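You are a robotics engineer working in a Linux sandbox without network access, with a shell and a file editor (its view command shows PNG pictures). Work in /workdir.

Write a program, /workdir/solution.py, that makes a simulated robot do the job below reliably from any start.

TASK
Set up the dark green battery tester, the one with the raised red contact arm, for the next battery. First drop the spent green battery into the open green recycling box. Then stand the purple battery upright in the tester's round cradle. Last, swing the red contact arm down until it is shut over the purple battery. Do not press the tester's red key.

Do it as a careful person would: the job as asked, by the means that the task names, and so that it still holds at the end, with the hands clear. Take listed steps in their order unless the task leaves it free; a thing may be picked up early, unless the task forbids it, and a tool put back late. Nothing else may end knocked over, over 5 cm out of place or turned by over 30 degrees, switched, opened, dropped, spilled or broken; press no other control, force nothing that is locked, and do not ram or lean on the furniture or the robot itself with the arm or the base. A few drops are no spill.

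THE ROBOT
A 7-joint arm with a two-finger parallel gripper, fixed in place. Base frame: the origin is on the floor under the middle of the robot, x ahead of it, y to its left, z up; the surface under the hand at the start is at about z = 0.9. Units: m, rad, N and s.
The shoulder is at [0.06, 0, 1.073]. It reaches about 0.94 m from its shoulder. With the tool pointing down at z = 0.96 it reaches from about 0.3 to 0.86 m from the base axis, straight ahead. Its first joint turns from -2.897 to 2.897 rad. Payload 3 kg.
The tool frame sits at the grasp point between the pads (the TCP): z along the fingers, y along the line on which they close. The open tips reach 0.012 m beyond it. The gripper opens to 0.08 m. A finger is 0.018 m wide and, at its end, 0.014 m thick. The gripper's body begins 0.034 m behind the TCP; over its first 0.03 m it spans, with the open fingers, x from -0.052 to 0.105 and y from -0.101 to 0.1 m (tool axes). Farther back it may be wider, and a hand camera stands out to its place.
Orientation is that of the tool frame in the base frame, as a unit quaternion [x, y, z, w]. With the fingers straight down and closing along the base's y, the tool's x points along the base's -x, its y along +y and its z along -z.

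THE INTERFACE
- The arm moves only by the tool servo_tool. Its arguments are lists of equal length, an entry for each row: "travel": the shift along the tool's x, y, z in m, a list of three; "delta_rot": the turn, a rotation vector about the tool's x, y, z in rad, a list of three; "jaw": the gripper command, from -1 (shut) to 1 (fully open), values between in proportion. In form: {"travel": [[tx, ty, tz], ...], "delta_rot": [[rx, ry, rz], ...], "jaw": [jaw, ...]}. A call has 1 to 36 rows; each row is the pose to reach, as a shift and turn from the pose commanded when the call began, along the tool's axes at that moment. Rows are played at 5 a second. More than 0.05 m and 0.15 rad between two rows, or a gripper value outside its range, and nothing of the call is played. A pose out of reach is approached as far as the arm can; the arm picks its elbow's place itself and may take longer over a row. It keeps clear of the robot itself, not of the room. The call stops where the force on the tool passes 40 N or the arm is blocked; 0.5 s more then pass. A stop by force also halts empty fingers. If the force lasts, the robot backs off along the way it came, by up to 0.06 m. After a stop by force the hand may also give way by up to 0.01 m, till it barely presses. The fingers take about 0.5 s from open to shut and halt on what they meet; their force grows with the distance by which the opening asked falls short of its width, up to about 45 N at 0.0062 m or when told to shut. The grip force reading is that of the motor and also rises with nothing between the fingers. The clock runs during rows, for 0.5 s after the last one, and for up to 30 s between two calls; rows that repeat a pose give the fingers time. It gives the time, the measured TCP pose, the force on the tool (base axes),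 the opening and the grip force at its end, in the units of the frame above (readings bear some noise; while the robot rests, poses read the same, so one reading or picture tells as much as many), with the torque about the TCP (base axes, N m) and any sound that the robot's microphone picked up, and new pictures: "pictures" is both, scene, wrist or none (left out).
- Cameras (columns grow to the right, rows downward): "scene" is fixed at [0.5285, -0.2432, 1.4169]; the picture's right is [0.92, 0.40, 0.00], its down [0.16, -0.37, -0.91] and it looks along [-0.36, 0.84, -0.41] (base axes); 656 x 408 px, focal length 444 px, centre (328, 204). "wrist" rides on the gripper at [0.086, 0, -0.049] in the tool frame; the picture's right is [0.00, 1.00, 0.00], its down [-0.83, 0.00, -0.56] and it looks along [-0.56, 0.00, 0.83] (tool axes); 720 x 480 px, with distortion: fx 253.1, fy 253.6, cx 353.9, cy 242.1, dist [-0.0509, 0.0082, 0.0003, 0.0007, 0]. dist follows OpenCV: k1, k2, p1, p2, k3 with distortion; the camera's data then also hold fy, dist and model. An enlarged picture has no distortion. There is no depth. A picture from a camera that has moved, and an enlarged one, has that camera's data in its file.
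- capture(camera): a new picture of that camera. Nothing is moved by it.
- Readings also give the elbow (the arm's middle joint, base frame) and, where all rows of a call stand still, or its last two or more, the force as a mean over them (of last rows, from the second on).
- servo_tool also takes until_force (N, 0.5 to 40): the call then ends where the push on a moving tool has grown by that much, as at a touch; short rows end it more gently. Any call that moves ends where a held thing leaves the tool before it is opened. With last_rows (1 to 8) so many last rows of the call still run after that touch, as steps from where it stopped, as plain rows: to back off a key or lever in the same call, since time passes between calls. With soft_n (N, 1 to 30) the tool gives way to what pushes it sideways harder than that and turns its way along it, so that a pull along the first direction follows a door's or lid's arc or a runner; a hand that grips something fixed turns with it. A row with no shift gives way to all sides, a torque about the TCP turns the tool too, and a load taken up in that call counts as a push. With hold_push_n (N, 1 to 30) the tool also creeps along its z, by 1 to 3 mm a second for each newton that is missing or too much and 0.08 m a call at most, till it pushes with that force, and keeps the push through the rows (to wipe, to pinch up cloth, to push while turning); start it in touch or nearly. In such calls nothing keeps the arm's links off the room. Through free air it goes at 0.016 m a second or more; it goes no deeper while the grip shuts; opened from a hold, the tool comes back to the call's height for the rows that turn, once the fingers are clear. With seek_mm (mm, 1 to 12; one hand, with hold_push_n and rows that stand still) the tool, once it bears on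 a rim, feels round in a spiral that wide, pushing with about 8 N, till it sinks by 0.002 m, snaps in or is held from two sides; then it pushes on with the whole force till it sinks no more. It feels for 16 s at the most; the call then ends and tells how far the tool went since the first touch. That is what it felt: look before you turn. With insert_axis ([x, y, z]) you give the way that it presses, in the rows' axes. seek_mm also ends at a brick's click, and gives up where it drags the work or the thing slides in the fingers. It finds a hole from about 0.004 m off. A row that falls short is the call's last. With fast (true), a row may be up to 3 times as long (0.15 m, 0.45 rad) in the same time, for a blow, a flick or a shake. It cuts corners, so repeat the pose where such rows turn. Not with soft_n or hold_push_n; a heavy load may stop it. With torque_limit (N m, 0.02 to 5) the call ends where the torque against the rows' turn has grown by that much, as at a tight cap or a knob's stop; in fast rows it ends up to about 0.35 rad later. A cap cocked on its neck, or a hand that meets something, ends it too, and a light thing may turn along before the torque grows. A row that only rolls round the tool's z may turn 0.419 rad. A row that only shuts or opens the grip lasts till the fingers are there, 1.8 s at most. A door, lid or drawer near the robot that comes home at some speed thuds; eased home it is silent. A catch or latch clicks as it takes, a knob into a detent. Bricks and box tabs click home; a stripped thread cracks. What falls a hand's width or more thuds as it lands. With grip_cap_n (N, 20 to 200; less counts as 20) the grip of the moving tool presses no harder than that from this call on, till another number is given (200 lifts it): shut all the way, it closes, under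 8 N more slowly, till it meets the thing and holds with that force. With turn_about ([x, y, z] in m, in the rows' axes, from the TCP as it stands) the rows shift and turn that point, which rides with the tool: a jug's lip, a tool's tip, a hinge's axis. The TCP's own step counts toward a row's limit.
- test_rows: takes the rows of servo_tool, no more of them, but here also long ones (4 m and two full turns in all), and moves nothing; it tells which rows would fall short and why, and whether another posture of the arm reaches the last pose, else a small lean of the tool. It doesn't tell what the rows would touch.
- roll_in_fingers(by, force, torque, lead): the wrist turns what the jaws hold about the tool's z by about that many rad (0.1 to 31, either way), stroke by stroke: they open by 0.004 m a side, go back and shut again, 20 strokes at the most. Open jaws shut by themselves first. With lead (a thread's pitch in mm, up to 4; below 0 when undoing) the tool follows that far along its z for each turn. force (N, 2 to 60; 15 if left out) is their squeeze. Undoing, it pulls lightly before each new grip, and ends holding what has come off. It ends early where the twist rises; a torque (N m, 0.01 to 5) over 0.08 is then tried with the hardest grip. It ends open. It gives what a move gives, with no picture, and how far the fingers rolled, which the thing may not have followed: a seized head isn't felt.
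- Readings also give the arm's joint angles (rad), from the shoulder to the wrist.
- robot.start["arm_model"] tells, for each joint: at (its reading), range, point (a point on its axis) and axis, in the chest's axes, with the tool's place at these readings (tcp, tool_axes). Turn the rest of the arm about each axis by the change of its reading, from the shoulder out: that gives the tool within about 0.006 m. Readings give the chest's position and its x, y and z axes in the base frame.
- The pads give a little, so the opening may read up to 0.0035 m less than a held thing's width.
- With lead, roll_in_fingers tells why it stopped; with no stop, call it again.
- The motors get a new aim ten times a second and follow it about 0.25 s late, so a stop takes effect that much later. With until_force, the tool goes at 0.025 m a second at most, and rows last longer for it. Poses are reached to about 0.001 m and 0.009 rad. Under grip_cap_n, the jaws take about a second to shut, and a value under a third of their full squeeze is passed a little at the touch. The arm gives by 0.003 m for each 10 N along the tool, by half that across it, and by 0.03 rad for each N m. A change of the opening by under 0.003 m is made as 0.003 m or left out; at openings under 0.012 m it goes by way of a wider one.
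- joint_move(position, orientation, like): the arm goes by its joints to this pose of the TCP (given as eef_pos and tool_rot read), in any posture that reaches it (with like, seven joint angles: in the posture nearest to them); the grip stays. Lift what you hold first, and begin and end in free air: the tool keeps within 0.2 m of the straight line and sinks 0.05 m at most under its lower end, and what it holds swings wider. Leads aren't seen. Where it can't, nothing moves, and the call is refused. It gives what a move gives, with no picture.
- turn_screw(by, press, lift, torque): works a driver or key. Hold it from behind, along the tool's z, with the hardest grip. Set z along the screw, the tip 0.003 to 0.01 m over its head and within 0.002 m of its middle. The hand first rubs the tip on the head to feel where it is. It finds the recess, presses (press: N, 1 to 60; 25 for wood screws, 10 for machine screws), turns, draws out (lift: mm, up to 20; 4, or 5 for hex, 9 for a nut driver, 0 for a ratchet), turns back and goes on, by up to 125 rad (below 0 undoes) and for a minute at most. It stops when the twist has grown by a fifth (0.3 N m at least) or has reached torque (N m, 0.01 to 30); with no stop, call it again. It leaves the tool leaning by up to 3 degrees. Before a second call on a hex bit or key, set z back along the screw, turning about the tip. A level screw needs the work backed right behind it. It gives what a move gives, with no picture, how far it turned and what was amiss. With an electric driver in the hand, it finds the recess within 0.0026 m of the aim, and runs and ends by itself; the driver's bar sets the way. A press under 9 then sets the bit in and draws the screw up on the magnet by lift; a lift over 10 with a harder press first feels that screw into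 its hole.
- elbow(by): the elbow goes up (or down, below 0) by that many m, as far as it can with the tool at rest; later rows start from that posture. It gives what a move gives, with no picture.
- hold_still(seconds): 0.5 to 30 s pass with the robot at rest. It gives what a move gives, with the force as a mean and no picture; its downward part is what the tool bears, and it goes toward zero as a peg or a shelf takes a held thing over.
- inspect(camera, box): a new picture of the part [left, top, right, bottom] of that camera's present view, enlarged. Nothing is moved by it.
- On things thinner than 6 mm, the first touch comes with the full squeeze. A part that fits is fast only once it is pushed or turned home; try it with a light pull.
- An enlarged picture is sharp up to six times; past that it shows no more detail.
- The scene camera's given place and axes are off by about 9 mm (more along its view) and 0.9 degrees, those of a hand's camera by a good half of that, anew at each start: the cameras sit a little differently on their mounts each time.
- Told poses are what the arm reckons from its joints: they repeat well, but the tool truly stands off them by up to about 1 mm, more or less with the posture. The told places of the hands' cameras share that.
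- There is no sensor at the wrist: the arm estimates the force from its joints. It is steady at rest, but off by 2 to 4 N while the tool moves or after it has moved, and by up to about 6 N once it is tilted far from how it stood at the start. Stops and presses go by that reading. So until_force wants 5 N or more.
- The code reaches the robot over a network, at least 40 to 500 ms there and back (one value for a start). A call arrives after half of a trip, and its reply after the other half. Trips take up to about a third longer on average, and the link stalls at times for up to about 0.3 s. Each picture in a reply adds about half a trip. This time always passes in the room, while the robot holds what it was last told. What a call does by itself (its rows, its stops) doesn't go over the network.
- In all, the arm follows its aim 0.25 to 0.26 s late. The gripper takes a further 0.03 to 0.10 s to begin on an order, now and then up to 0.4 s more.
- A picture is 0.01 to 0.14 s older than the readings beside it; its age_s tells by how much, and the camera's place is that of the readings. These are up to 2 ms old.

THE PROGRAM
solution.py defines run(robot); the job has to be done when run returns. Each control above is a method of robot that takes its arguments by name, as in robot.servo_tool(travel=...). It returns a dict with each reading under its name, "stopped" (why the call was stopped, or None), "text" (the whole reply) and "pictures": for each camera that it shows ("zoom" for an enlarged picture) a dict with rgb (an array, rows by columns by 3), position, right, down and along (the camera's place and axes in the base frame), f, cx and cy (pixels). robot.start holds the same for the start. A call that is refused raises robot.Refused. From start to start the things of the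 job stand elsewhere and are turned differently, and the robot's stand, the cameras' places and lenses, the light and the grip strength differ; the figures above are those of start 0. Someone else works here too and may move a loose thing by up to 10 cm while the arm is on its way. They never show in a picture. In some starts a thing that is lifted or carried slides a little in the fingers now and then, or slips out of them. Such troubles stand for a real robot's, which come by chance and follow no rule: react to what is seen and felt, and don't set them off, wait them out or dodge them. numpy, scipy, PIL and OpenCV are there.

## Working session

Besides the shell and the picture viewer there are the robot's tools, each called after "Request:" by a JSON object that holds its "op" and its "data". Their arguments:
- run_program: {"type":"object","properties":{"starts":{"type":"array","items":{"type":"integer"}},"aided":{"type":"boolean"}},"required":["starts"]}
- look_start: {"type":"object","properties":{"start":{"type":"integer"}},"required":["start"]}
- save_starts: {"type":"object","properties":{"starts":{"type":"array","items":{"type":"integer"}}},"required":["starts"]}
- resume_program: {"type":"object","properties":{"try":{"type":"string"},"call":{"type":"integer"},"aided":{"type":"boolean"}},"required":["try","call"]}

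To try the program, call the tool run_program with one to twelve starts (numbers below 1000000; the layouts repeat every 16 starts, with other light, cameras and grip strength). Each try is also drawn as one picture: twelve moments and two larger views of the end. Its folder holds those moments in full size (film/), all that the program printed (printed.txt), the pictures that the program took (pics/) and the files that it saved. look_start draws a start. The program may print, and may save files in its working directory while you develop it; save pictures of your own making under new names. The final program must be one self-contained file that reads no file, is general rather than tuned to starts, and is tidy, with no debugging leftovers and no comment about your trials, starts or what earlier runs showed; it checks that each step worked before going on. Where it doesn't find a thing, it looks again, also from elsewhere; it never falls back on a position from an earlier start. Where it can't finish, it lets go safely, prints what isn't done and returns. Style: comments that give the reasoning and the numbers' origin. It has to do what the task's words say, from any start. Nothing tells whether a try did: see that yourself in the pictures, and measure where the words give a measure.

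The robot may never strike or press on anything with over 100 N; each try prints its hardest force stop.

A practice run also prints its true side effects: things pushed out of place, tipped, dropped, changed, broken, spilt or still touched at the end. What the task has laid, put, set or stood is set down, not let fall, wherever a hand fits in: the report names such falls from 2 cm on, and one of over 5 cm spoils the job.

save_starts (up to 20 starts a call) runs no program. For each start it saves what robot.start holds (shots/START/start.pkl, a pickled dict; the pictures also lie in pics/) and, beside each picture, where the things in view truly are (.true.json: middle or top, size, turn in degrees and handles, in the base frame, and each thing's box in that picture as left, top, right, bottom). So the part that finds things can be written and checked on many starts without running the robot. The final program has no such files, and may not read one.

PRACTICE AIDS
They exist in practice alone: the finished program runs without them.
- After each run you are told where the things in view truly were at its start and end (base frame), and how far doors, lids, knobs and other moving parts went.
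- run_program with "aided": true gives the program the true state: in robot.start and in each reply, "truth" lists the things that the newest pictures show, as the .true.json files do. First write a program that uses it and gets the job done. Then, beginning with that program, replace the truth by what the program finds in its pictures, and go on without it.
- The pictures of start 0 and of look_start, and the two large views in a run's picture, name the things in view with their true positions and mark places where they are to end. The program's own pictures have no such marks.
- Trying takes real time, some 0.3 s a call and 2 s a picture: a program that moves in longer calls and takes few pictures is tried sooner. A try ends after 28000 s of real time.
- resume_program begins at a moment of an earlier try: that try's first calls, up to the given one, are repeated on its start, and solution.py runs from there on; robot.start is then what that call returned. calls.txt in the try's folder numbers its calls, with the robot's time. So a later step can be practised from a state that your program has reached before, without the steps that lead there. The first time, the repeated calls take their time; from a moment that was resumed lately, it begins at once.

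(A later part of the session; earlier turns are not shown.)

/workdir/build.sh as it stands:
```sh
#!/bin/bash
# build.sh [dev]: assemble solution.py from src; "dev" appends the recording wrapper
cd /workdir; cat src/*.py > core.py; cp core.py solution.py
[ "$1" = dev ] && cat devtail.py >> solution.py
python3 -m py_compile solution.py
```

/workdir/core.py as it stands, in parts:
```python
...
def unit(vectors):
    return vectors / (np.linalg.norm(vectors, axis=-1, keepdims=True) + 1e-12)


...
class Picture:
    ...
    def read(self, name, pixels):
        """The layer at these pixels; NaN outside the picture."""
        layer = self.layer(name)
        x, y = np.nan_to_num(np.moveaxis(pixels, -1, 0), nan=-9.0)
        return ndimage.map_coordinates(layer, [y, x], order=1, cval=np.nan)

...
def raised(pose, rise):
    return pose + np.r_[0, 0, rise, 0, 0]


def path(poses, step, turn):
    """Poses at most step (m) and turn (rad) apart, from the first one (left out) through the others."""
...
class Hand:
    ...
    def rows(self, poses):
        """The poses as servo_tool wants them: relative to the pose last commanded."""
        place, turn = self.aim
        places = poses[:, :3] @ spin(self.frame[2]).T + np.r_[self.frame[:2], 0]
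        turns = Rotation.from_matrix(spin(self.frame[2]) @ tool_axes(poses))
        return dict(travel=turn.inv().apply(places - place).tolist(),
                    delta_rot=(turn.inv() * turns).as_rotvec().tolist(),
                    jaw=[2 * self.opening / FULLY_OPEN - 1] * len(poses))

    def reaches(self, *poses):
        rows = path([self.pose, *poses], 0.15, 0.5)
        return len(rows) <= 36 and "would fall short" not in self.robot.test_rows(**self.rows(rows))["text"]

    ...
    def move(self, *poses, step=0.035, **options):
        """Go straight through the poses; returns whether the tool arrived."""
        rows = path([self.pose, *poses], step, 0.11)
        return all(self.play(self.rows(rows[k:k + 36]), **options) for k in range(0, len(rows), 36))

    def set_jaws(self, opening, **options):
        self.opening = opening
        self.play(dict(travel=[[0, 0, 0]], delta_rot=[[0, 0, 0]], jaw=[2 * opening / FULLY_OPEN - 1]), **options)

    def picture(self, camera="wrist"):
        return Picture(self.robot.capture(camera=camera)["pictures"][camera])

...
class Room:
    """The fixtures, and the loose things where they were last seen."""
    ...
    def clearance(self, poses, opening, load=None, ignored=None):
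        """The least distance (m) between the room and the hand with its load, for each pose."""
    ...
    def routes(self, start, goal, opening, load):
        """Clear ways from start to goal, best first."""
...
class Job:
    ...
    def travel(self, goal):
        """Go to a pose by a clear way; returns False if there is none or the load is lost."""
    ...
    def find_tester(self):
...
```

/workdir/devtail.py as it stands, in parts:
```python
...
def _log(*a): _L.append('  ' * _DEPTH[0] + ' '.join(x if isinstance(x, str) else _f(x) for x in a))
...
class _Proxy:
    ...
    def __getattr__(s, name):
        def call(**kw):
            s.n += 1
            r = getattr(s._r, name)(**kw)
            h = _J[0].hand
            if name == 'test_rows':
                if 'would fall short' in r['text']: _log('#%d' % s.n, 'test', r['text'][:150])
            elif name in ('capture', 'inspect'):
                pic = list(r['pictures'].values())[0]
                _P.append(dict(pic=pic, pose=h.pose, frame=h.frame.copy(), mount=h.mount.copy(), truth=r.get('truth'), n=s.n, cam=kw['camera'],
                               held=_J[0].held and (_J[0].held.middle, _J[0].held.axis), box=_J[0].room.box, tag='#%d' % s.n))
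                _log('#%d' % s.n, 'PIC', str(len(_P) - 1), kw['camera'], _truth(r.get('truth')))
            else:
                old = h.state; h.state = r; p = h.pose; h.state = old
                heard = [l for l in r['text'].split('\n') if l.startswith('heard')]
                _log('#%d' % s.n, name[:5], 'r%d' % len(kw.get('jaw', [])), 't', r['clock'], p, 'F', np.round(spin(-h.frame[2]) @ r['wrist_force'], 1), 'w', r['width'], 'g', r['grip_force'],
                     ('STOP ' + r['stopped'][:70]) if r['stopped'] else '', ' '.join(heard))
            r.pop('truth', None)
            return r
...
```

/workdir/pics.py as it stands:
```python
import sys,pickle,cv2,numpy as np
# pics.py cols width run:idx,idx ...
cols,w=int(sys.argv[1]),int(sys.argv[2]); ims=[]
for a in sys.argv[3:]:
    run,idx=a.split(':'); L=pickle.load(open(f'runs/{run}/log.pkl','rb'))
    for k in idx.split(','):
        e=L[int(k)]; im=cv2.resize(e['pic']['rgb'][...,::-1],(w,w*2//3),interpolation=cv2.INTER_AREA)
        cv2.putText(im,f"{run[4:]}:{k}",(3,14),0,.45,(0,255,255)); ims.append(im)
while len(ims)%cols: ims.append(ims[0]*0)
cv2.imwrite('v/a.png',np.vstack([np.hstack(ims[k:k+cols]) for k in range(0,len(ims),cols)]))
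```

```bash
cd /workdir && python3 - <<'E'
s=open('src/40_hand.py').read()
s=s.replace('''        return dict(travel=turn.inv().apply(places - place).tolist(),
                    delta_rot=(turn.inv() * turns).as_rotvec().tolist(),''','''        vectors = (turn.inv() * turns).as_rotvec()
        # Past half a turn a rotation vector flips over; the rows must go on smoothly instead.
        for k in range(1, len(vectors)):
            if np.linalg.norm(vectors[k] - vectors[k - 1]) > np.pi:
                vectors[k] -= 2 * np.pi * unit(vectors[k])
        return dict(travel=turn.inv().apply(places - place).tolist(), delta_rot=vectors.tolist(),''')
open('src/40_hand.py','w').write(s)
s=open('devtail.py').read()
s=s.replace("""heard = [l for l in r['text'].split('\\n') if l.startswith('heard')]""","""heard = [l[:160] for l in r['text'].split('\\n') if l.split(':')[0] not in ('clock','eef_pos','tool_rot','wrist_force','ft_torque','width','grip_force','joint angles','elbow','chest position','chest axes','mean force') and not l.startswith(('joints allow','stopped','truth'))]""")
s=s.replace("""'g', r['grip_force'],""","""'g', r['grip_force'], 'q', np.round(r['joint angles'], 1), """)
s=s.replace("if 'would fall short' in r['text']: _log('#%d' % s.n, 'test', r['text'][:150])","if 'would fall short' in r['text']: _log('#%d' % s.n, 'test', r['text'][18:120])")
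open('devtail.py','w').write(s)
E
./build.sh dev; python3 - <<'E'
import json,glob,numpy as np
for s in range(16):
    T=json.load(open(glob.glob(f'/workdir/shots/{s}/pics/*wrist.true.json')[0]))
    T=T if isinstance(T,list) else T.get('things',T)
    cr=[t for t in T if t['name']=='battery cradle'][0]; h=np.radians(cr['yaw']+90); c=np.array(cr['top'][:2])
    R=np.array([[np.cos(h),np.sin(h)],[-np.sin(h),np.cos(h)]]); b=R@(-c); sh=R@([.06,0]-c)
    print(s,round(np.degrees(h)),'base',b.round(3),'shoulder',sh.round(3),'az',round(np.degrees(np.arctan2(-sh[1],-sh[0]))),'r',np.linalg.norm(sh).round(3),[ (R@(t['centre'][:2]-c)).round(2).tolist() for t in T if t['name'] in('battery','battery recycling box')][1:])
E
cp core.py solution.py; cat >> solution.py <<'E'

def run(robot):
    job = Job(robot); job.find_tester(); h = job.hand
    N=np.array([-.1,-.02,1.12,0,0.]); job.travel(N)
    out=[]
    for L in (.5,.6,.7,.8,.9,1.0):
        row=''
        for hd in np.arange(-75,76,15):
            g=np.array([0,0,.975,np.radians(hd),L])
            row+= '#' if h.reaches(np.r_[N[:3],g[3],0],raised(g,.04),g) else '.'
        out.append('%.1f %s'%(L,row))
    print(' | '.join(out))
    # outline by touch on the free counter
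    for L,hd,p in ((-.6,0.,(-.27,-.12)),(-.8,0.,(-.27,-.12)),(-1.0,0.,(-.27,-.12)),(.7,-1.0,(-.15,-.14)),(.9,-1.0,(-.15,-.14))):
        g=np.array([*p,.99,hd,L]); h.set_jaws(.062)
        ok=job.travel(g)
        if ok:
            lo=np.r_[g[:2],.905,g[3:]]
            h.move(lo,step=.006,until_force=5); print(L,np.round(h.pose,4),h.state['ft_torque'],h.state['wrist_force'],bool(h.state['stopped'])); h.picture('scene'); h.move(raised(g,.05))
        else: print(L,'no way')
E
cat devtail.py >> solution.py
```

```text
0 45 base [-0.568 -0.19 ] shoulder [-0.525 -0.233] az 24 r 0.575 [[0.14, 0.0], [-0.2, -0.25]]
1 45 base [-0.568 -0.19 ] shoulder [-0.525 -0.233] az 24 r 0.575 [[0.15, -0.15], [-0.19, -0.13]]
2 45 base [-0.568 -0.19 ] shoulder [-0.525 -0.233] az 24 r 0.575 [[0.16, -0.12], [-0.24, -0.24]]
3 45 base [-0.618 -0.19 ] shoulder [-0.576 -0.232] az 22 r 0.621 [[0.15, -0.12], [-0.31, -0.03]]
4 45 base [-0.568 -0.19 ] shoulder [-0.525 -0.233] az 24 r 0.575 [[0.15, -0.16], [-0.26, -0.31]]
5 0 base [-0.618 -0.14 ] shoulder [-0.558 -0.14 ] az 14 r 0.575 [[0.15, -0.11], [-0.24, -0.32]]
6 45 base [-0.568 -0.19 ] shoulder [-0.525 -0.233] az 24 r 0.575 [[0.15, -0.1], [-0.13, -0.2]]
7 45 base [-0.568 -0.19 ] shoulder [-0.525 -0.233] az 24 r 0.575 [[0.14, -0.17], [-0.21, -0.14]]
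8 45 base [-0.568 -0.19 ] shoulder [-0.525 -0.233] az 24 r 0.575 [[0.15, 0.02], [-0.18, -0.19]]
9 45 base [-0.569 -0.14 ] shoulder [-0.526 -0.182] az 19 r 0.557 [[0.15, -0.13], [-0.29, -0.38]]
10 90 base [-0.618  0.16 ] shoulder [-0.618  0.1  ] az -9 r 0.626 [[0.15, 0.0], [-0.29, -0.26]]
11 45 base [-0.569 -0.14 ] shoulder [-0.526 -0.182] az 19 r 0.557 [[0.16, -0.11], [-0.14, -0.12]]
12 45 base [-0.618 -0.19 ] shoulder [-0.576 -0.232] az 22 r 0.621 [[0.14, -0.16], [-0.11, -0.08]]
13 45 base [-0.568 -0.19 ] shoulder [-0.525 -0.233] az 24 r 0.575 [[0.15, -0.16], [-0.26, -0.06]]
14 45 base [-0.568 -0.24 ] shoulder [-0.525 -0.282] az 28 r 0.596 [[0.14, -0.08], [-0.14, -0.06]]
15 45 base [-0.568 -0.19 ] shoulder [-0.525 -0.233] az 24 r 0.575 [[0.15, -0.08], [-0.19, -0.29]]
```

Request:
{"op": "run_program", "data": {"starts": [3]}}

```text
start 3: the program ran to its end; ended at 64 s after 113 calls; force stops 0; side effects: none; picture: runs/011_start3/film.png
truly, at the start (base frame, m): battery middle [0.303, 0.571, 0.965], turned -135.0 degrees; battery recycling box middle [0.494, 0.599, 0.965], turned -45.0 degrees; battery middle [0.11, 0.332, 0.93], turned -135.0 degrees; battery cradle top [0.303, 0.571, 0.935], turned -45.0 degrees; battery tester contact arm middle [0.342, 0.611, 1.052], turned to 105.0 degrees (shut 0.0, open 105.0); light bulb middle [0.472, 0.26, 0.956], turned -135.0 degrees; light bulb middle [0.416, 0.317, 0.956], turned -135.0 degrees; light bulb middle [0.529, 0.204, 0.956], turned -135.0 degrees; bulb test key middle [0.585, 0.31, 0.957], slid to -0.0 (shut 0.0, open 0.003); soap cube middle [0.57, 0.44, 1.533], turned -47.0 degrees; soap cube middle [0.643, 0.374, 1.533], turned -48.0 degrees; paint tin middle [0.628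, 0.105, 0.956], turned -45.0 degrees; paint tin middle [0.543, 0.02, 0.956], turned -45.0 degrees; soap cube middle [0.502, 0.51, 1.533], turned -48.0 degrees; soap cube middle [0.711, 0.304, 1.533], turned -44.0 degrees; battery test key middle [0.339, 0.495, 0.942], slid to -0.0 (shut 0.0, open 0.003)
truly, at the end (base frame, m): battery middle [0.303, 0.571, 0.965], turned -135.0 degrees; battery recycling box middle [0.494, 0.599, 0.965], turned -45.0 degrees; battery middle [0.11, 0.332, 0.93], turned -135.0 degrees; battery cradle top [0.303, 0.571, 0.935], turned -45.0 degrees; battery tester contact arm middle [0.342, 0.611, 1.052], turned to 105.0 degrees (shut 0.0, open 105.0); light bulb middle [0.416, 0.317, 0.956], turned -135.0 degrees; battery test key middle [0.339, 0.495, 0.942], slid to -0.0 (shut 0.0, open 0.003); light bulb middle [0.472, 0.26, 0.956], turned -135.0 degrees; light bulb middle [0.529, 0.204, 0.956], turned -135.0 degrees; soap bar middle [0.052, 0.482, 0.913], turned -45.0 degrees; bulb test key middle [0.585, 0.31, 0.957], slid to -0.0 (shut 0.0, open 0.003); soap press ram middle [0.105, 0.713, 1.051], slid to 0.0 (shut 0.0, open 0.037); soap bar middle [-0.026, 0.56, 0.913], turned -45.0 degrees; soap press punch middle [0.105, 0.713, 1.001], slid to -0.0 (shut 0.0, open 0.01); soap press lever middle [0.078, 0.686, 1.217], turned to -0.0 degrees (shut 0.0, open 55.0); paint tin middle [0.628, 0.105, 0.956], turned -45.0 degrees
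truly, parts that move: battery tester contact arm turns from 0 (shut) to 105 (open) degrees: 105 at the start, 105 to 105 on the way, 105 at the end; bulb test key slides from 0 (shut) to 3 (open) mm: -0 at the start, -0 to -0 on the way, -0 at the end; battery test key slides from 0 (shut) to 3 (open) mm: -0 at the start, -0 to -0 on the way, -0 at the end; soap press lever turns from 0 (shut) to 55 (open) degrees: -0 at the start, -0 to -0 on the way, -0 at the end; soap press ram slides from 0 (shut) to 37 (open) mm: 0 at the start, 0 to 0 on the way, 0 at the end; soap press punch slides from 0 (shut) to 10 (open) mm: -0 at the start, -0 to -0 on the way, -0 at the end
0.5 ########### | 0.6 ########### | 0.7 ########### | 0.8 ########### | 0.9 ########### | 1.0 ###########
-0.6 [-2.701e-01 -1.200e-01  9.153e-01  7.000e-04 -5.999e-01] [0.05, 0.08, 0.29] [-0.6, 0.1, 2.9] True
-0.8 [-0.2702 -0.1202  0.9151  0.0012 -0.7965] [0.03, 0.2, 0.26] [-0.3, -1.1, 2.6] True
-1.0 [-2.7020e-01 -1.1960e-01  9.1930e-01 -7.0000e-04 -1.0011e+00] [0.18, -0.12, 0.33] [-3.4, -1.8, 4.7] True
0.7 [-0.1495 -0.1394  0.9233 -0.9981  0.6904] [0.13, 0.21, 0.07] [1.1, -1.4, 1.2] True
0.9 [-0.1507 -0.1406  0.9606 -1.004   0.9145] [0.17, 0.15, 0.14] [0.7, -0.3, -0.4] False
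```

```bash
cd /workdir && grep -v "spot_\|calib\|PIC" runs/011_start3/log.txt | sed 's/^ *//; s/ servo//; s/ F \[[^]]*\] w [0-9.]* g [0-9.]*//' | cut -c1-250 | tail -42; python3 - <<'E'
import pickle,cv2,numpy as np
L=pickle.load(open('runs/011_start3/log.pkl','rb'))
ims=[cv2.resize(e['pic']['rgb'][60:,0:480,::-1],None,fx=1,fy=1) for e in L[-4:-1]]
cv2.imwrite('v/a.png',np.hstack(ims))
E
```

```text
>travel [-0.05 0 1.13 -0.7 0]
#8 r13 t 8.7 [-0.0496 0.0001 1.13 -0.7017 0.0019] q [0.9 0 0.3 1.9 -0 1.2 1.1]  
=travel True (0.0s)
>travel [-0.07 -0.03 1.08 0 0.35]
#11 r8 t 11.4 [-0.0701 -0.0299 1.081 0.003 0.3523] q [0.9 -0.2 0.3 2.3 -0.1 0.6 0.5]  
=travel True (0.0s)
>travel [-0.0264 0 1.023 0 0.5]
#14 r3 t 13.3 [-0.0265 -0.0002 1.022 -0.0016 0.5005] q [0.8 0.1 0.4 2.3 -0.6 0.4 0.9]  
=travel True (0.0s)
>travel [-0.1 -0.02 1.12 0 0]
#17 r5 t 15.3 [-0.1002 -0.02 1.12 -0.0004 0.0004] q [0.8 -0.1 0.4 2.1 0.1 1.2 0.4]  
=travel True (0.0s)
#84 r1 t 24.6 [-0.0999 -0.0202 1.12 -0.0022 -0.0011] q [0.8 -0.1 0.4 2.1 0 1.2 0.4]  
>travel [-0.27 -0.12 0.99 0 -0.6]
#86 r7 t 26.9 [-0.2704 -0.12 0.9904 0.0012 -0.6007] q [0.8 -0.2 0.2 2.5 0.2 1.4 0.2]  
=travel True (0.0s)
#87 r15 t 31 [-0.2701 -0.12 0.9153 0.0007 -0.5999] q [0.8 -0 0.2 2.5 0.2 1.2 0.2] STOP stopped in row 15: the force on the tool changed by as much as was ask 
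#89 r4 t 32.6 [-0.2706 -0.1208 1.041 0.0021 -0.5972] q [0.8 -0.3 0.2 2.4 0.2 1.6 0.2]  
#90 r1 t 33.4 [-0.2703 -0.1205 1.04 0.0016 -0.6008] q [0.8 -0.3 0.2 2.4 0.2 1.6 0.2]  
>travel [-0.27 -0.12 0.99 0 -0.8]
#92 r2 t 34.7 [-0.2698 -0.1201 0.9898 0.0043 -0.7976] q [0.8 -0.1 0.2 2.4 0.2 1.6 0.2]  
=travel True (0.0s)
#93 r15 t 38.9 [-0.2702 -0.1202 0.9151 0.0012 -0.7965] q [0.8 0.1 0.2 2.4 0.2 1.4 0.2] STOP stopped in row 15: the force on the tool changed by as much as was ask 
#95 r4 t 40.6 [-0.2695 -0.12 1.04 -0.0057 -0.7977] q [0.8 -0.1 0.2 2.3 0.2 1.7 0.2]  
#96 r1 t 41.4 [-0.2693 -0.1202 1.04 -0.0045 -0.8008] q [0.8 -0.1 0.2 2.3 0.2 1.8 0.2]  
>travel [-0.27 -0.12 0.99 0 -1]
#98 r2 t 42.6 [-0.2701 -0.1195 0.9901 -0.0027 -1.003] q [0.8 0.1 0.2 2.2 0.2 1.8 0.2]  
=travel True (0.0s)
#99 r15 t 46.4 [-0.2702 -0.1196 0.9193 -0.0007 -1.001] q [0.8 0.2 0.2 2.3 0.2 1.6 0.2] STOP stopped in row 14: the force on the tool changed by as much as was ask 
#101 r4 t 48.1 [-0.2692 -0.1206 1.04 -0.0016 -1] q [0.8 0 0.2 2.2 0.2 1.9 0.2]  
#102 r1 t 48.9 [-0.2692 -0.1206 1.04 -0.0019 -1.002] q [0.8 0 0.2 2.2 0.2 1.9 0.2]  
>travel [-0.15 -0.14 0.99 -1 0.7]
#104 r18 t 53.3 [-0.1498 -0.1406 0.9894 -1.001 0.6949] q [0.1 -0.5 1.1 2.7 -0.4 0.6 1.7]  
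=travel True (0.0s)
#105 r15 t 56.9 [-0.1495 -0.1394 0.9233 -0.9981 0.6904] q [-0.2 -0.5 1.4 2.7 -0.5 0.5 1.9] STOP stopped in row 13: the force on the tool changed by as much as was ask 
#107 r4 t 58.5 [-0.1512 -0.1401 1.04 -0.9979 0.7023] q [0.2 -0.6 1 2.6 -0.3 0.7 1.6]  
#108 r1 t 59.4 [-0.1509 -0.1399 1.04 -0.9997 0.704] q [0.2 -0.6 1 2.6 -0.3 0.7 1.6]  
>travel [-0.15 -0.14 0.99 -1 0.9]
#110 r2 t 60.8 [-0.1504 -0.1406 0.99 -1.003 0.908] q [-0 -0.6 1.3 2.7 -0.6 0.6 1.9]  
=travel True (0.0s)
#111 r15 t 62.8 [-0.1507 -0.1406 0.9606 -1.004 0.9145] q [-0.1 -0.5 1.4 2.7 -0.7 0.6 2.1]  out of reach, approached as far as the arm can: row 6 (row 6: the arm would meet the robot's body; short by 0.004 m and 0.0 rad)
#113 r3 t 64.2 [-0.1487 -0.1406 1.04 -0.9996 0.8909] q [0.1 -0.6 1.1 2.6 -0.5 0.7 1.8]  
```

View /workdir/v/a.png

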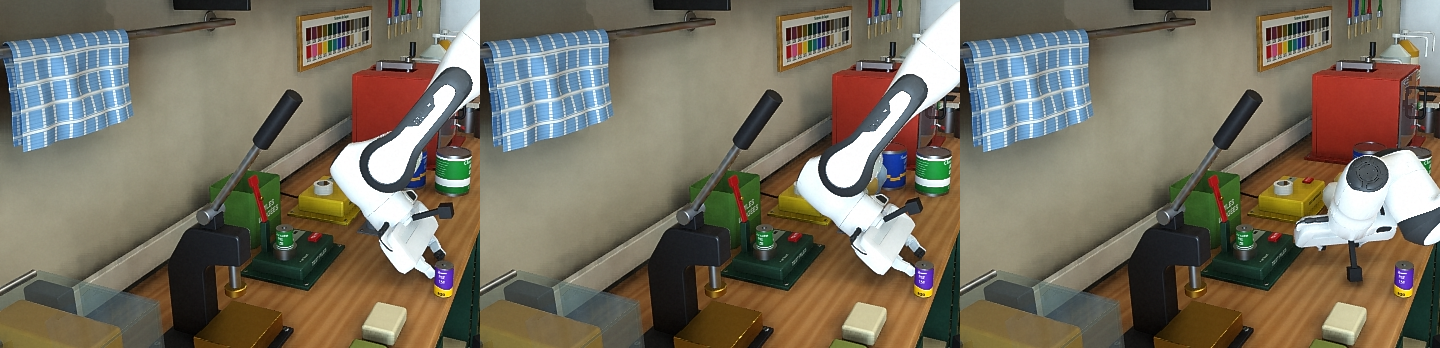

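```bash
cd /workdir && python3 - <<'E'
import core as c, numpy as np
class H: base=np.array([-.568,-.19,0])
r=c.Room(H()); r.box=np.array([0.1401,0.0025,1.548])
s=np.array([0.14,0.0012,1.107,-0.7878,0.4972]); g=np.array([0.1114,0.1097,1.07,1.833,0])
w=r.routes(s,g,.062,None)[0]; print(np.round(w,3)); P=c.path([s,*w],.035,.11); print(len(P), np.round(r.clearance(P,.062),3))
E
python3 pics.py 3 450 010_start0:8,9,10
```

```text
[[ 1.400e-01  1.000e-03  1.107e+00 -7.880e-01  4.970e-01]
 [-1.300e-01  0.000e+00  1.100e+00  1.833e+00  0.000e+00]
 [ 1.110e-01  1.100e-01  1.100e+00  1.833e+00  0.000e+00]
 [ 1.110e-01  1.100e-01  1.070e+00  1.833e+00  0.000e+00]]
35 [0.013 0.018 0.017 0.02  0.018 0.016 0.016 0.017 0.017 0.017 0.018 0.021
 0.025 0.03  0.036 0.043 0.048 0.047 0.045 0.045 0.049 0.055 0.064 0.072
 0.078 0.087 0.061 0.042 0.041 0.042 0.037 0.037 0.03  0.015 0.018]
```

View /workdir/v/a.png

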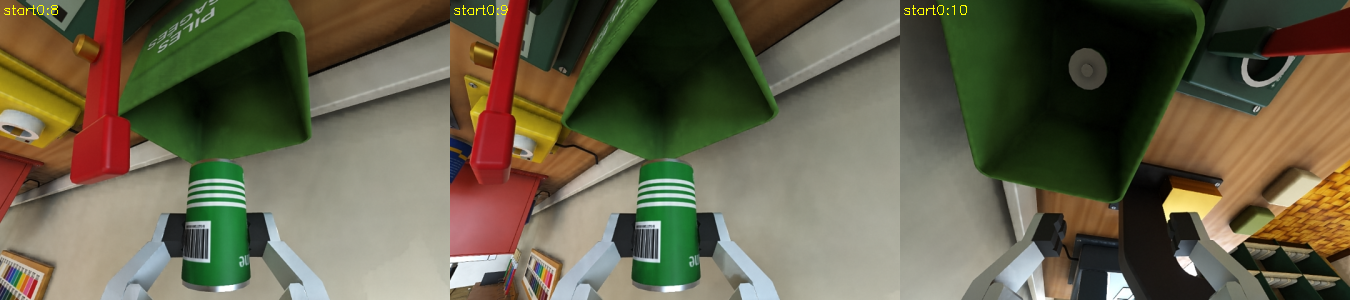

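```bash
cd /workdir && grep "=calibrate" runs/010_start0/log.txt | tail -1; sed -n 36,43p runs/010_start0/calls.txt; cp core.py solution.py; cat >> solution.py <<'E'

def run(robot):
    job = Job(robot); h = job.hand; h.frame=np.array([0.2669,0.5366,0.7855]); h.opening=0.0
    h.picture('scene')
    h.set_jaws(0.062); h.picture('scene')
    h.move(np.array([0.14,0.0019,1.107,-0.7854,0.5])); h.picture('scene')
    P=path([h.pose,np.array([-.13,0,1.1,1.833,0]),np.array([.1114,.1097,1.1,1.833,0]),np.array([.1114,.1097,1.07,1.833,0])],.035,.11)
    for k in (2,5,10,24,28,31,len(P)-2,len(P)-1):
        h.move(P[k]); h.picture('scene')
E
cat devtail.py >> solution.py
```

```text
  =calibrate ([0.267 0.5365 0.7854], [0.0035 -0.0033 0.0056 0.0026 0.004 0.0047], 0.0956) (0.0s)
36 30.0 s capture
37 31.3 s servo_tool
38 32.3 s servo_tool
39 33.1 s servo_tool
40 33.5 s test_rows
41 34.1 s test_rows
42 41.9 s servo_tool
43 42.0 s capture
```

Request:
{"op": "resume_program", "data": {"try": "010_start0", "call": 37, "aided": true}}

```text
start 0: the program ran to its end; ended at 48 s after 21 calls; force stops 0; side effects: none; picture: runs/012_start0/film.png
truly, at the start (base frame, m): battery middle [0.267, 0.536, 0.965], turned -135.0 degrees; battery recycling box middle [0.361, 0.636, 0.965], turned -47.0 degrees; battery middle [0.307, 0.218, 0.93], turned 119.0 degrees; battery cradle top [0.267, 0.536, 0.935], turned -45.0 degrees; battery tester contact arm middle [0.307, 0.576, 1.052], turned to 105.0 degrees (shut 0.0, open 105.0); soap press lever middle [0.042, 0.65, 1.217], turned to -0.0 degrees (shut 0.0, open 55.0); soap press ram middle [0.069, 0.677, 1.051], slid to 0.0 (shut 0.0, open 0.037); battery test key middle [0.304, 0.46, 0.942],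 slid to -0.0 (shut 0.0, open 0.003); soap press punch middle [0.069, 0.677, 1.001], slid to -0.0 (shut 0.0, open 0.01); soap bar middle [-0.013, 0.477, 0.913], turned -45.0 degrees; light bulb middle [0.38, 0.281, 0.956], turned -135.0 degrees; duster middle [0.207, 0.867, 1.309], its own corners [[0.125, 0.938, 1.238], [0.271, 0.789, 1.242], [0.284, 0.801, 1.24], [0.139, 0.95, 1.242]], 13% lying open; soap bar middle [-0.091, 0.555, 0.913], turned -45.0 degrees
truly, at the end (base frame, m): battery middle [0.365, 0.637, 0.934], turned 180.0 degrees; battery recycling box middle [0.361, 0.636, 0.965], turned -46.0 degrees; battery middle [0.307, 0.218, 0.93], turned 119.0 degrees; battery cradle top [0.267, 0.536, 0.935], turned -45.0 degrees; battery tester contact arm middle [0.307, 0.576, 1.052], turned to 105.0 degrees (shut 0.0, open 105.0); soap press ram middle [0.069, 0.677, 1.051], slid to 0.0 (shut 0.0, open 0.037); soap press punch middle [0.069, 0.677, 1.001], slid to -0.0 (shut 0.0, open 0.01); battery test key middle [0.304, 0.46, 0.942], slid to -0.0 (shut 0.0, open 0.003); soap press lever middle [0.042, 0.65, 1.217], turned to -0.0 degrees (shut 0.0, open 55.0); duster middle [0.207, 0.867, 1.309], its own corners [[0.125, 0.938, 1.238], [0.271, 0.789, 1.242], [0.284, 0.801, 1.24], [0.139, 0.95, 1.242]], 13% lying open; soap bar middle [-0.013, 0.477, 0.913], turned -45.0 degrees; engraver head middle [-0.078, 0.911, 1.067], slid to 0.1 (shut -0.05, open 0.105); soap bar middle [-0.091, 0.555, 0.913], turned -45.0 degrees; engraver quill middle [-0.122, 0.868, 1.014], slid to -0.0 (shut 0.0, open 0.006); light bulb middle [0.38, 0.281, 0.956], turned -135.0 degrees
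truly, parts that move: battery tester contact arm turns from 0 (shut) to 105 (open) degrees: 105 at the start, 105 to 105 on the way, 105 at the end; soap press lever turns from 0 (shut) to 55 (open) degrees: -0 at the start, -0 to -0 on the way, -0 at the end; soap press ram slides from 0 (shut) to 37 (open) mm: 0 at the start, 0 to 0 on the way, 0 at the end; battery test key slides from 0 (shut) to 3 (open) mm: -0 at the start, -0 to -0 on the way, -0 at the end; soap press punch slides from 0 (shut) to 10 (open) mm: -0 at the start, -0 to -0 on the way, -0 at the end; bulb test key slides from 0 (shut) to 3 (open) mm: -0 at the start, -0 to -0 on the way, -0 at the end; engraver head slides from -50 (shut) to 105 (open) mm: 100 at the start, 100 to 100 on the way, 100 at the end; engraver quill slides from 0 (shut) to 6 (open) mm: -0 at the start, -0 to -0 on the way, -0 at the end
```

```bash
cd /workdir && ls && cat build.sh && cat src/00_head.py src/10_camera.py src/20_tester.py
```

```text
__pycache__
aided1.py
build.sh
core.py
crops.py
devtail.py
lib0.py
mont.py
ov.py
ovl.py
pics
pics.py
rect.py
runs
sh.sh
sheet.py
shots
solution.py
src
st.py
start0
summ.py
t_cal.py
t_lab.py
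t_spot.py
t_things.py
tab.py
v
#!/bin/bash
# build.sh [dev]: assemble solution.py from src; "dev" appends the recording wrapper
cd /workdir; cat src/*.py > core.py; cp core.py solution.py
[ "$1" = dev ] && cat devtail.py >> solution.py
python3 -m py_compile solution.py
"""Change the battery in the dark green tester."""

import cv2
import numpy as np
from scipy import ndimage
from scipy.optimize import least_squares
from scipy.spatial.transform import Rotation

COLOURS = {
    "red": (342, 373, 0.45, 30),
    "dark green": (115, 205, 0.18, 6),
    "box green": (78, 122, 0.40, 6),
    "label green": (116, 150, 0.56, 30),
    "purple": (245, 305, 0.32, 20),
    "yellow": (32, 60, 0.74, 35),
}
UP = np.array([0.0, 0.0, 1.0])


# ---------------------------------------------------------------- cameras and colours

def spin(angle):
    """Rotation about the vertical."""
    c, s = np.cos(angle), np.sin(angle)
    return np.array([[c, -s, 0.0], [s, c, 0.0], [0.0, 0.0, 1.0]])


def unit(vectors):
    return vectors / (np.linalg.norm(vectors, axis=-1, keepdims=True) + 1e-12)


def wrapped(angle):
    return (angle + np.pi) % (2 * np.pi) - np.pi


def grid(*axes):
    """All combinations of the given coordinates, one to a row."""
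    return np.stack(np.meshgrid(*axes, indexing="ij"), -1).reshape(-1, len(axes)).astype(float)


class Picture:
    """One picture, with its colour masks and edge channels worked out on demand."""

    def __init__(self, data):
        self.data = data
        self.rgb = cv2.GaussianBlur(data["rgb"].astype(np.float32), (0, 0), 0.7)
        self.layers = {}

    def layer(self, name):
        if name not in self.layers:
            self.layers[name] = self.work_out(name).astype(np.float32)
        return self.layers[name]

    def work_out(self, name):
        red, green, blue = np.moveaxis(self.rgb, -1, 0)
        if name == "brightness":
            return self.rgb.mean(-1)
        if name == "purple edge":
            return blue + np.minimum(red, blue) - 2 * green
        if name == "yellow edge":
            return green - 2 * blue
        hue, saturation, value = np.moveaxis(cv2.cvtColor(self.rgb, cv2.COLOR_RGB2HSV), -1, 0)
        if name == "grey":
            return (saturation < 0.4) & (value > 22)
        low, high, least_saturation, least_value = COLOURS[name]
        return ((hue - low) % 360 <= high - low) & (saturation >= least_saturation) & (value >= least_value)

    def read(self, name, pixels):
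        """The layer at these pixels; NaN outside the picture."""
        layer = self.layer(name)
        x, y = np.nan_to_num(np.moveaxis(pixels, -1, 0), nan=-9.0)
        return ndimage.map_coordinates(layer, [y, x], order=1, cval=np.nan)

    def blobs(self, name, least_area):
        """The pixels (column, row) of each patch of a colour, largest first."""
        labels, count = ndimage.label(self.layer(name))
        sizes = np.bincount(labels.ravel())[1:]
        order = [k for k in np.argsort(-sizes)[:40] if sizes[k] >= least_area]
        return [np.argwhere(labels == k + 1)[:, ::-1].astype(float) for k in order]


class View:
    """A picture with its camera placed in a frame (x, y, heading in the base frame).

    mount corrects the camera's told place: a shift and a turn in its own axes.
    """

    def __init__(self, picture, frame=(0.0, 0.0, 0.0), mount=np.zeros(6)):
        data = picture.data
        self.picture = picture
        told = np.column_stack([data["right"], data["down"], data["along"]])
        back = spin(-frame[2])
        self.place = back @ (data["position"] + told @ mount[:3] - [frame[0], frame[1], 0.0])
        self.axes = back @ told @ Rotation.from_rotvec(mount[3:]).as_matrix()
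        self.focal = np.array([data["f"], data.get("fy", data["f"])])
        self.centre = np.array([data["cx"], data["cy"]])
        self.distortion = np.asarray(data.get("dist", np.zeros(5)), float)

    def project(self, points):
        local = (points - self.place) @ self.axes
        depth = np.where(local[..., 2] > 0.01, local[..., 2], np.nan)
        x, y = local[..., 0] / depth, local[..., 1] / depth
        k1, k2, p1, p2, k3 = self.distortion
        r2 = x * x + y * y
        radial = 1 + r2 * (k1 + r2 * (k2 + r2 * k3))
        bent = np.stack([x * radial + 2 * p1 * x * y + p2 * (r2 + 2 * x * x),
                         y * radial + p1 * (r2 + 2 * y * y) + 2 * p2 * x * y], -1)
        return self.centre + self.focal * bent

    def on_level(self, pixels, height):
        """Where the rays through these pixels meet the level plane at that height."""
        flat = (np.reshape(pixels, (-1, 1, 2)) - self.centre) / self.focal
        flat = cv2.undistortPoints(flat, np.eye(3), self.distortion)[:, 0]
        rays = np.column_stack([flat, np.ones(len(flat))]) @ self.axes.T
        fall = np.where(rays[:, 2] < -0.02, rays[:, 2], np.nan)
        return self.place + rays * ((height - self.place[2]) / fall)[:, None]

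    def shows(self, name, points):
        return self.picture.read(name, self.project(points))

    def share(self, name, points, unseen=0.5):
        """The share of the points (last but one axis) that show a colour."""
        return np.nan_to_num(self.shows(name, points), nan=unseen).mean(-1)


def placed(points, poses):
    """Model points put at each of the poses (x, y, heading)."""
    x, y, heading = np.atleast_2d(poses).T[:, :, None]
    c, s = np.cos(heading), np.sin(heading)
    return np.stack([x + c * points[:, 0] - s * points[:, 1],
                     y + s * points[:, 0] + c * points[:, 1],
                     0 * x + points[:, 2]], -1)


def climb(score, pose, steps, rounds=4):
    """Grid search round a pose, with the steps halved in each round."""
    offsets = grid(*[[0, -1, 1, -2, 2]] * len(pose)) * steps
    for k in range(rounds):
        poses = pose + offsets / 2 ** k
        scores = score(poses)
        # A flat top is common with colour masks: take its middle.
        pose = poses[scores >= scores.max() - 0.003].mean(0)
    return pose, float(score(pose[None])[0])


def find_edges(view, channel, points, tangents, inwards, reach):
    """Look across each model edge, up to reach (m), for the steepest rise of a channel.

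    Returns which points found an edge, the edges' pixels and their normals.
    """
    pixels = view.project(points)
    along = unit(view.project(points + 1e-4 * tangents) - pixels)
    normals = along[:, ::-1] * [1, -1]
    normals *= np.sign(np.sum(normals * (view.project(points + 1e-4 * inwards) - pixels), 1))[:, None]
    span = max(2.0, reach * view.focal[0] / np.median(np.linalg.norm(points - view.place, axis=1)))
    steps = np.arange(-np.ceil(span) - 1, np.ceil(span) + 1.1, 0.5)
    lines = pixels[:, None] + steps[:, None] * normals[:, None]
    profiles = np.mean([view.picture.read(channel, lines + k * along[:, None]) for k in (-1, 0, 1)], 0)
    slopes = np.nan_to_num(ndimage.gaussian_filter1d(profiles, 1.2, axis=1, order=1, mode="nearest"))
    best = 1 + np.argmax((slopes * (1 - 0.4 * (steps / steps[-1]) ** 2))[:, 1:-1], 1)
    before, peak, after = (slopes[np.arange(len(best)), best + k] for k in (-1, 0, 1))
    offsets = steps[best] + 0.25 * np.clip((before - after) / np.minimum(before - 2 * peak + after, -1e-6), -2, 2)
    found = (peak > max(0.5, 0.3 * np.percentile(peak, 75))) & (np.abs(offsets) < span)
    return found, (pixels + offsets[:, None] * normals)[found], normals[found]


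def misses(view, points, pixels, normals):
    """How far (px) the projected model points lie from the edges found for them."""
    return np.nan_to_num(np.sum((view.project(points) - pixels) * normals, 1), nan=30.0)


def solve(residuals, start, spread):
    """Robust least squares; residuals in pixels, spread is each unknown's prior uncertainty."""
    start, spread = np.asarray(start, float), np.asarray(spread, float)

    def with_prior(scaled):
        # The Cauchy loss is applied by hand so that the prior stays quadratic.
        r = residuals(start + scaled * spread)
        return np.concatenate([np.sign(r) * np.sqrt(np.log1p(r * r)), scaled])

    return start + spread * least_squares(with_prior, np.zeros(len(start)), max_nfev=40).x


# ---------------------------------------------------------------- finding the tester

COUNTER, DECK, KEY_TOP = 0.9, 0.935, 0.946
KEY = np.array([-0.028, -0.080])
PANEL = (0.0069, 0.0329, -0.110, -0.050)
PANEL_TOP = 0.9353
WINDOWS = [(0.0219, 0.0287, -0.1039, -0.0895), (0.0219, 0.0287, -0.0704, -0.0560)]
PIVOT = np.array([0.043, 0.0, 1.004])
RAISED = np.radians(105)

def arm_point(angle, radius):
    """A point on the contact arm's middle line; angle 0 is level, over the cradle."""
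    return PIVOT + np.multiply.outer(radius, [-np.cos(angle), 0.0, np.sin(angle)])


def tester_score(view, poses):
    """How well the tester's colours fit at each pose (x, y, heading of its back), 0 to 1."""
    def share(name, points, unseen=0.5):
        return view.share(name, placed(points, poses), unseen)

    key = grid(KEY[0] + np.array([-0.008, 0.008]), KEY[1] + np.linspace(-0.012, 0.012, 4), [KEY_TOP])
    deck = np.vstack([grid([-0.048, -0.02, 0.0, 0.02, 0.048], [-0.04], [DECK]),
                      grid([-0.05, -0.002, 0.048], [-0.06, -0.085, -0.11], [DECK]),
                      grid([-0.07], [-0.11, -0.07, -0.03, 0.0, 0.025], [COUNTER + 0.004]),
                      grid([-0.05, -0.03], [0.028], [DECK])])
    around = np.vstack([grid([-0.09], np.linspace(-0.13, 0.05, 6), [COUNTER]),
                        grid([-0.07, -0.03, 0.01], [-0.148, 0.066], [COUNTER])])
    arm = arm_point(RAISED, np.linspace(0.015, 0.085, 8))
    panel = grid([0.012, 0.017], np.linspace(-0.106, -0.054, 5), [DECK])
    light = [np.nan_to_num(view.shows("brightness", placed(p, poses)), nan=40.0) for p in (panel, deck)]
    pale = (light[0] > 1.4 * np.median(light[1], axis=1, keepdims=True) + 3).mean(1)
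    return (2 * share("red", key, 0.0) + 3 * share("dark green", deck) + 2 * (1 - share("dark green", around))
            + 1.5 * share("red", arm) + 1.5 * pale) / 10


def spot_tester(view):
    """The best tester pose in a picture and its score; every key-sized red patch is tried."""
    best = (None, 0.0)
    headings = np.radians(np.arange(0, 360, 6))
    for blob in view.picture.blobs("red", 8):
        points = view.on_level(blob, KEY_TOP)[:, :2]
        key = points.mean(0)
        if not (np.linalg.norm(key - view.place[:2]) < 2.5 and 0.004 < points.std(0).max() < 0.04):
            continue
        poses = np.array([[*(key - spin(h)[:2, :2] @ KEY), h] for h in headings])
        scores = tester_score(view, poses)
        if scores.max() > 0.5:
            found = climb(lambda p: tester_score(view, p), poses[np.argmax(scores)], [0.005, 0.005, 0.05])
            best = max(best, found, key=lambda f: f[1])
    return best


def rectangle_edges(bounds, height, spacing, brighter_inside):
    """Points, tangents and directions towards the bright side on a level rectangle."""
    u0, u1, v0, v1 = bounds
    corners = np.array([[u0, v0, height], [u1, v0, height], [u1, v1, height], [u0, v1, height]])
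    rows = []
    for a, b in zip(corners, np.roll(corners, -1, 0)):
        tangent = unit(b - a)
        inward = np.cross(UP, tangent) * (1 if brighter_inside else -1)
        count = max(2, round(np.linalg.norm(b - a) / spacing))
        rows += [(point, tangent, inward) for point in np.linspace(a + 0.002 * tangent, b - 0.002 * tangent, count)]
    return np.array(rows)


def trace_panel(picture, frame, mount):
    """Edges of the tester's pale panel in a close picture, or None.

    The panel is printed flat, so its outline is the same from every side and in every light.
    """
    frame, score = climb(lambda p: tester_score(View(picture, mount=mount), p), frame, [0.005, 0.005, 0.02])
    if score < 0.7:
        return None
    outline = rectangle_edges(PANEL, PANEL_TOP, 0.003, True)
    windows = [rectangle_edges(window, PANEL_TOP, 0.003, False) for window in WINDOWS]
    rise = np.zeros(3)
    for reach in (0.006, 0.003, 0.002, 0.0012):
        # The small windows could be mistaken for the outline until the fit is close.
        points, tangents, inwards = np.concatenate([outline] + windows * (reach < 0.003)).transpose(1, 0, 2)
        found, pixels, normals = find_edges(View(picture, frame, mount), "brightness",
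                                            points + rise, tangents, inwards, reach)
        # The height is left free, as the camera's told place may be off along its view.
        fit = solve(lambda x: misses(View(picture, x[:3], mount), points[found] + x[3] * UP, pixels, normals),
                    [*frame, rise[2]], [0.01, 0.01, 0.1, 0.01])
        frame, rise = fit[:3], fit[3] * UP
    error = misses(View(picture, frame, mount), points[found] + rise, pixels, normals)
    if np.sum(np.abs(error) < 1.0) < 0.6 * len(points):
        return None
    return picture, points[found], pixels, normals


def calibrate(traces, frame):
    """The tester's pose and the hand camera's mount error that explain all traces together."""
    def residuals(frame, mount, traces):
        return np.concatenate([misses(View(picture, frame, mount), *edges) for picture, *edges in traces])

    # Priors: the mount is off by some 5 mm and half a degree (robot's data sheet).
    fit = solve(lambda x: residuals(x[:3], x[3:], traces), [*frame, 0, 0, 0, 0, 0, 0],
                [0.05, 0.05, 0.2] + [0.005] * 3 + [0.009] * 3)
    frame, mount = fit[:3], fit[3:]
    error = np.median(np.abs(residuals(frame, mount, traces)))
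    # The arm's own error (up to 1 mm) depends on its posture, so the last view, taken in
    # the posture of the work at the cradle, has the last word on the place.
    place = solve(lambda x: residuals([*x, frame[2]], mount, traces[-1:]), frame[:2], [0.002, 0.002])
    return np.array([*place, frame[2]]), mount, error
```

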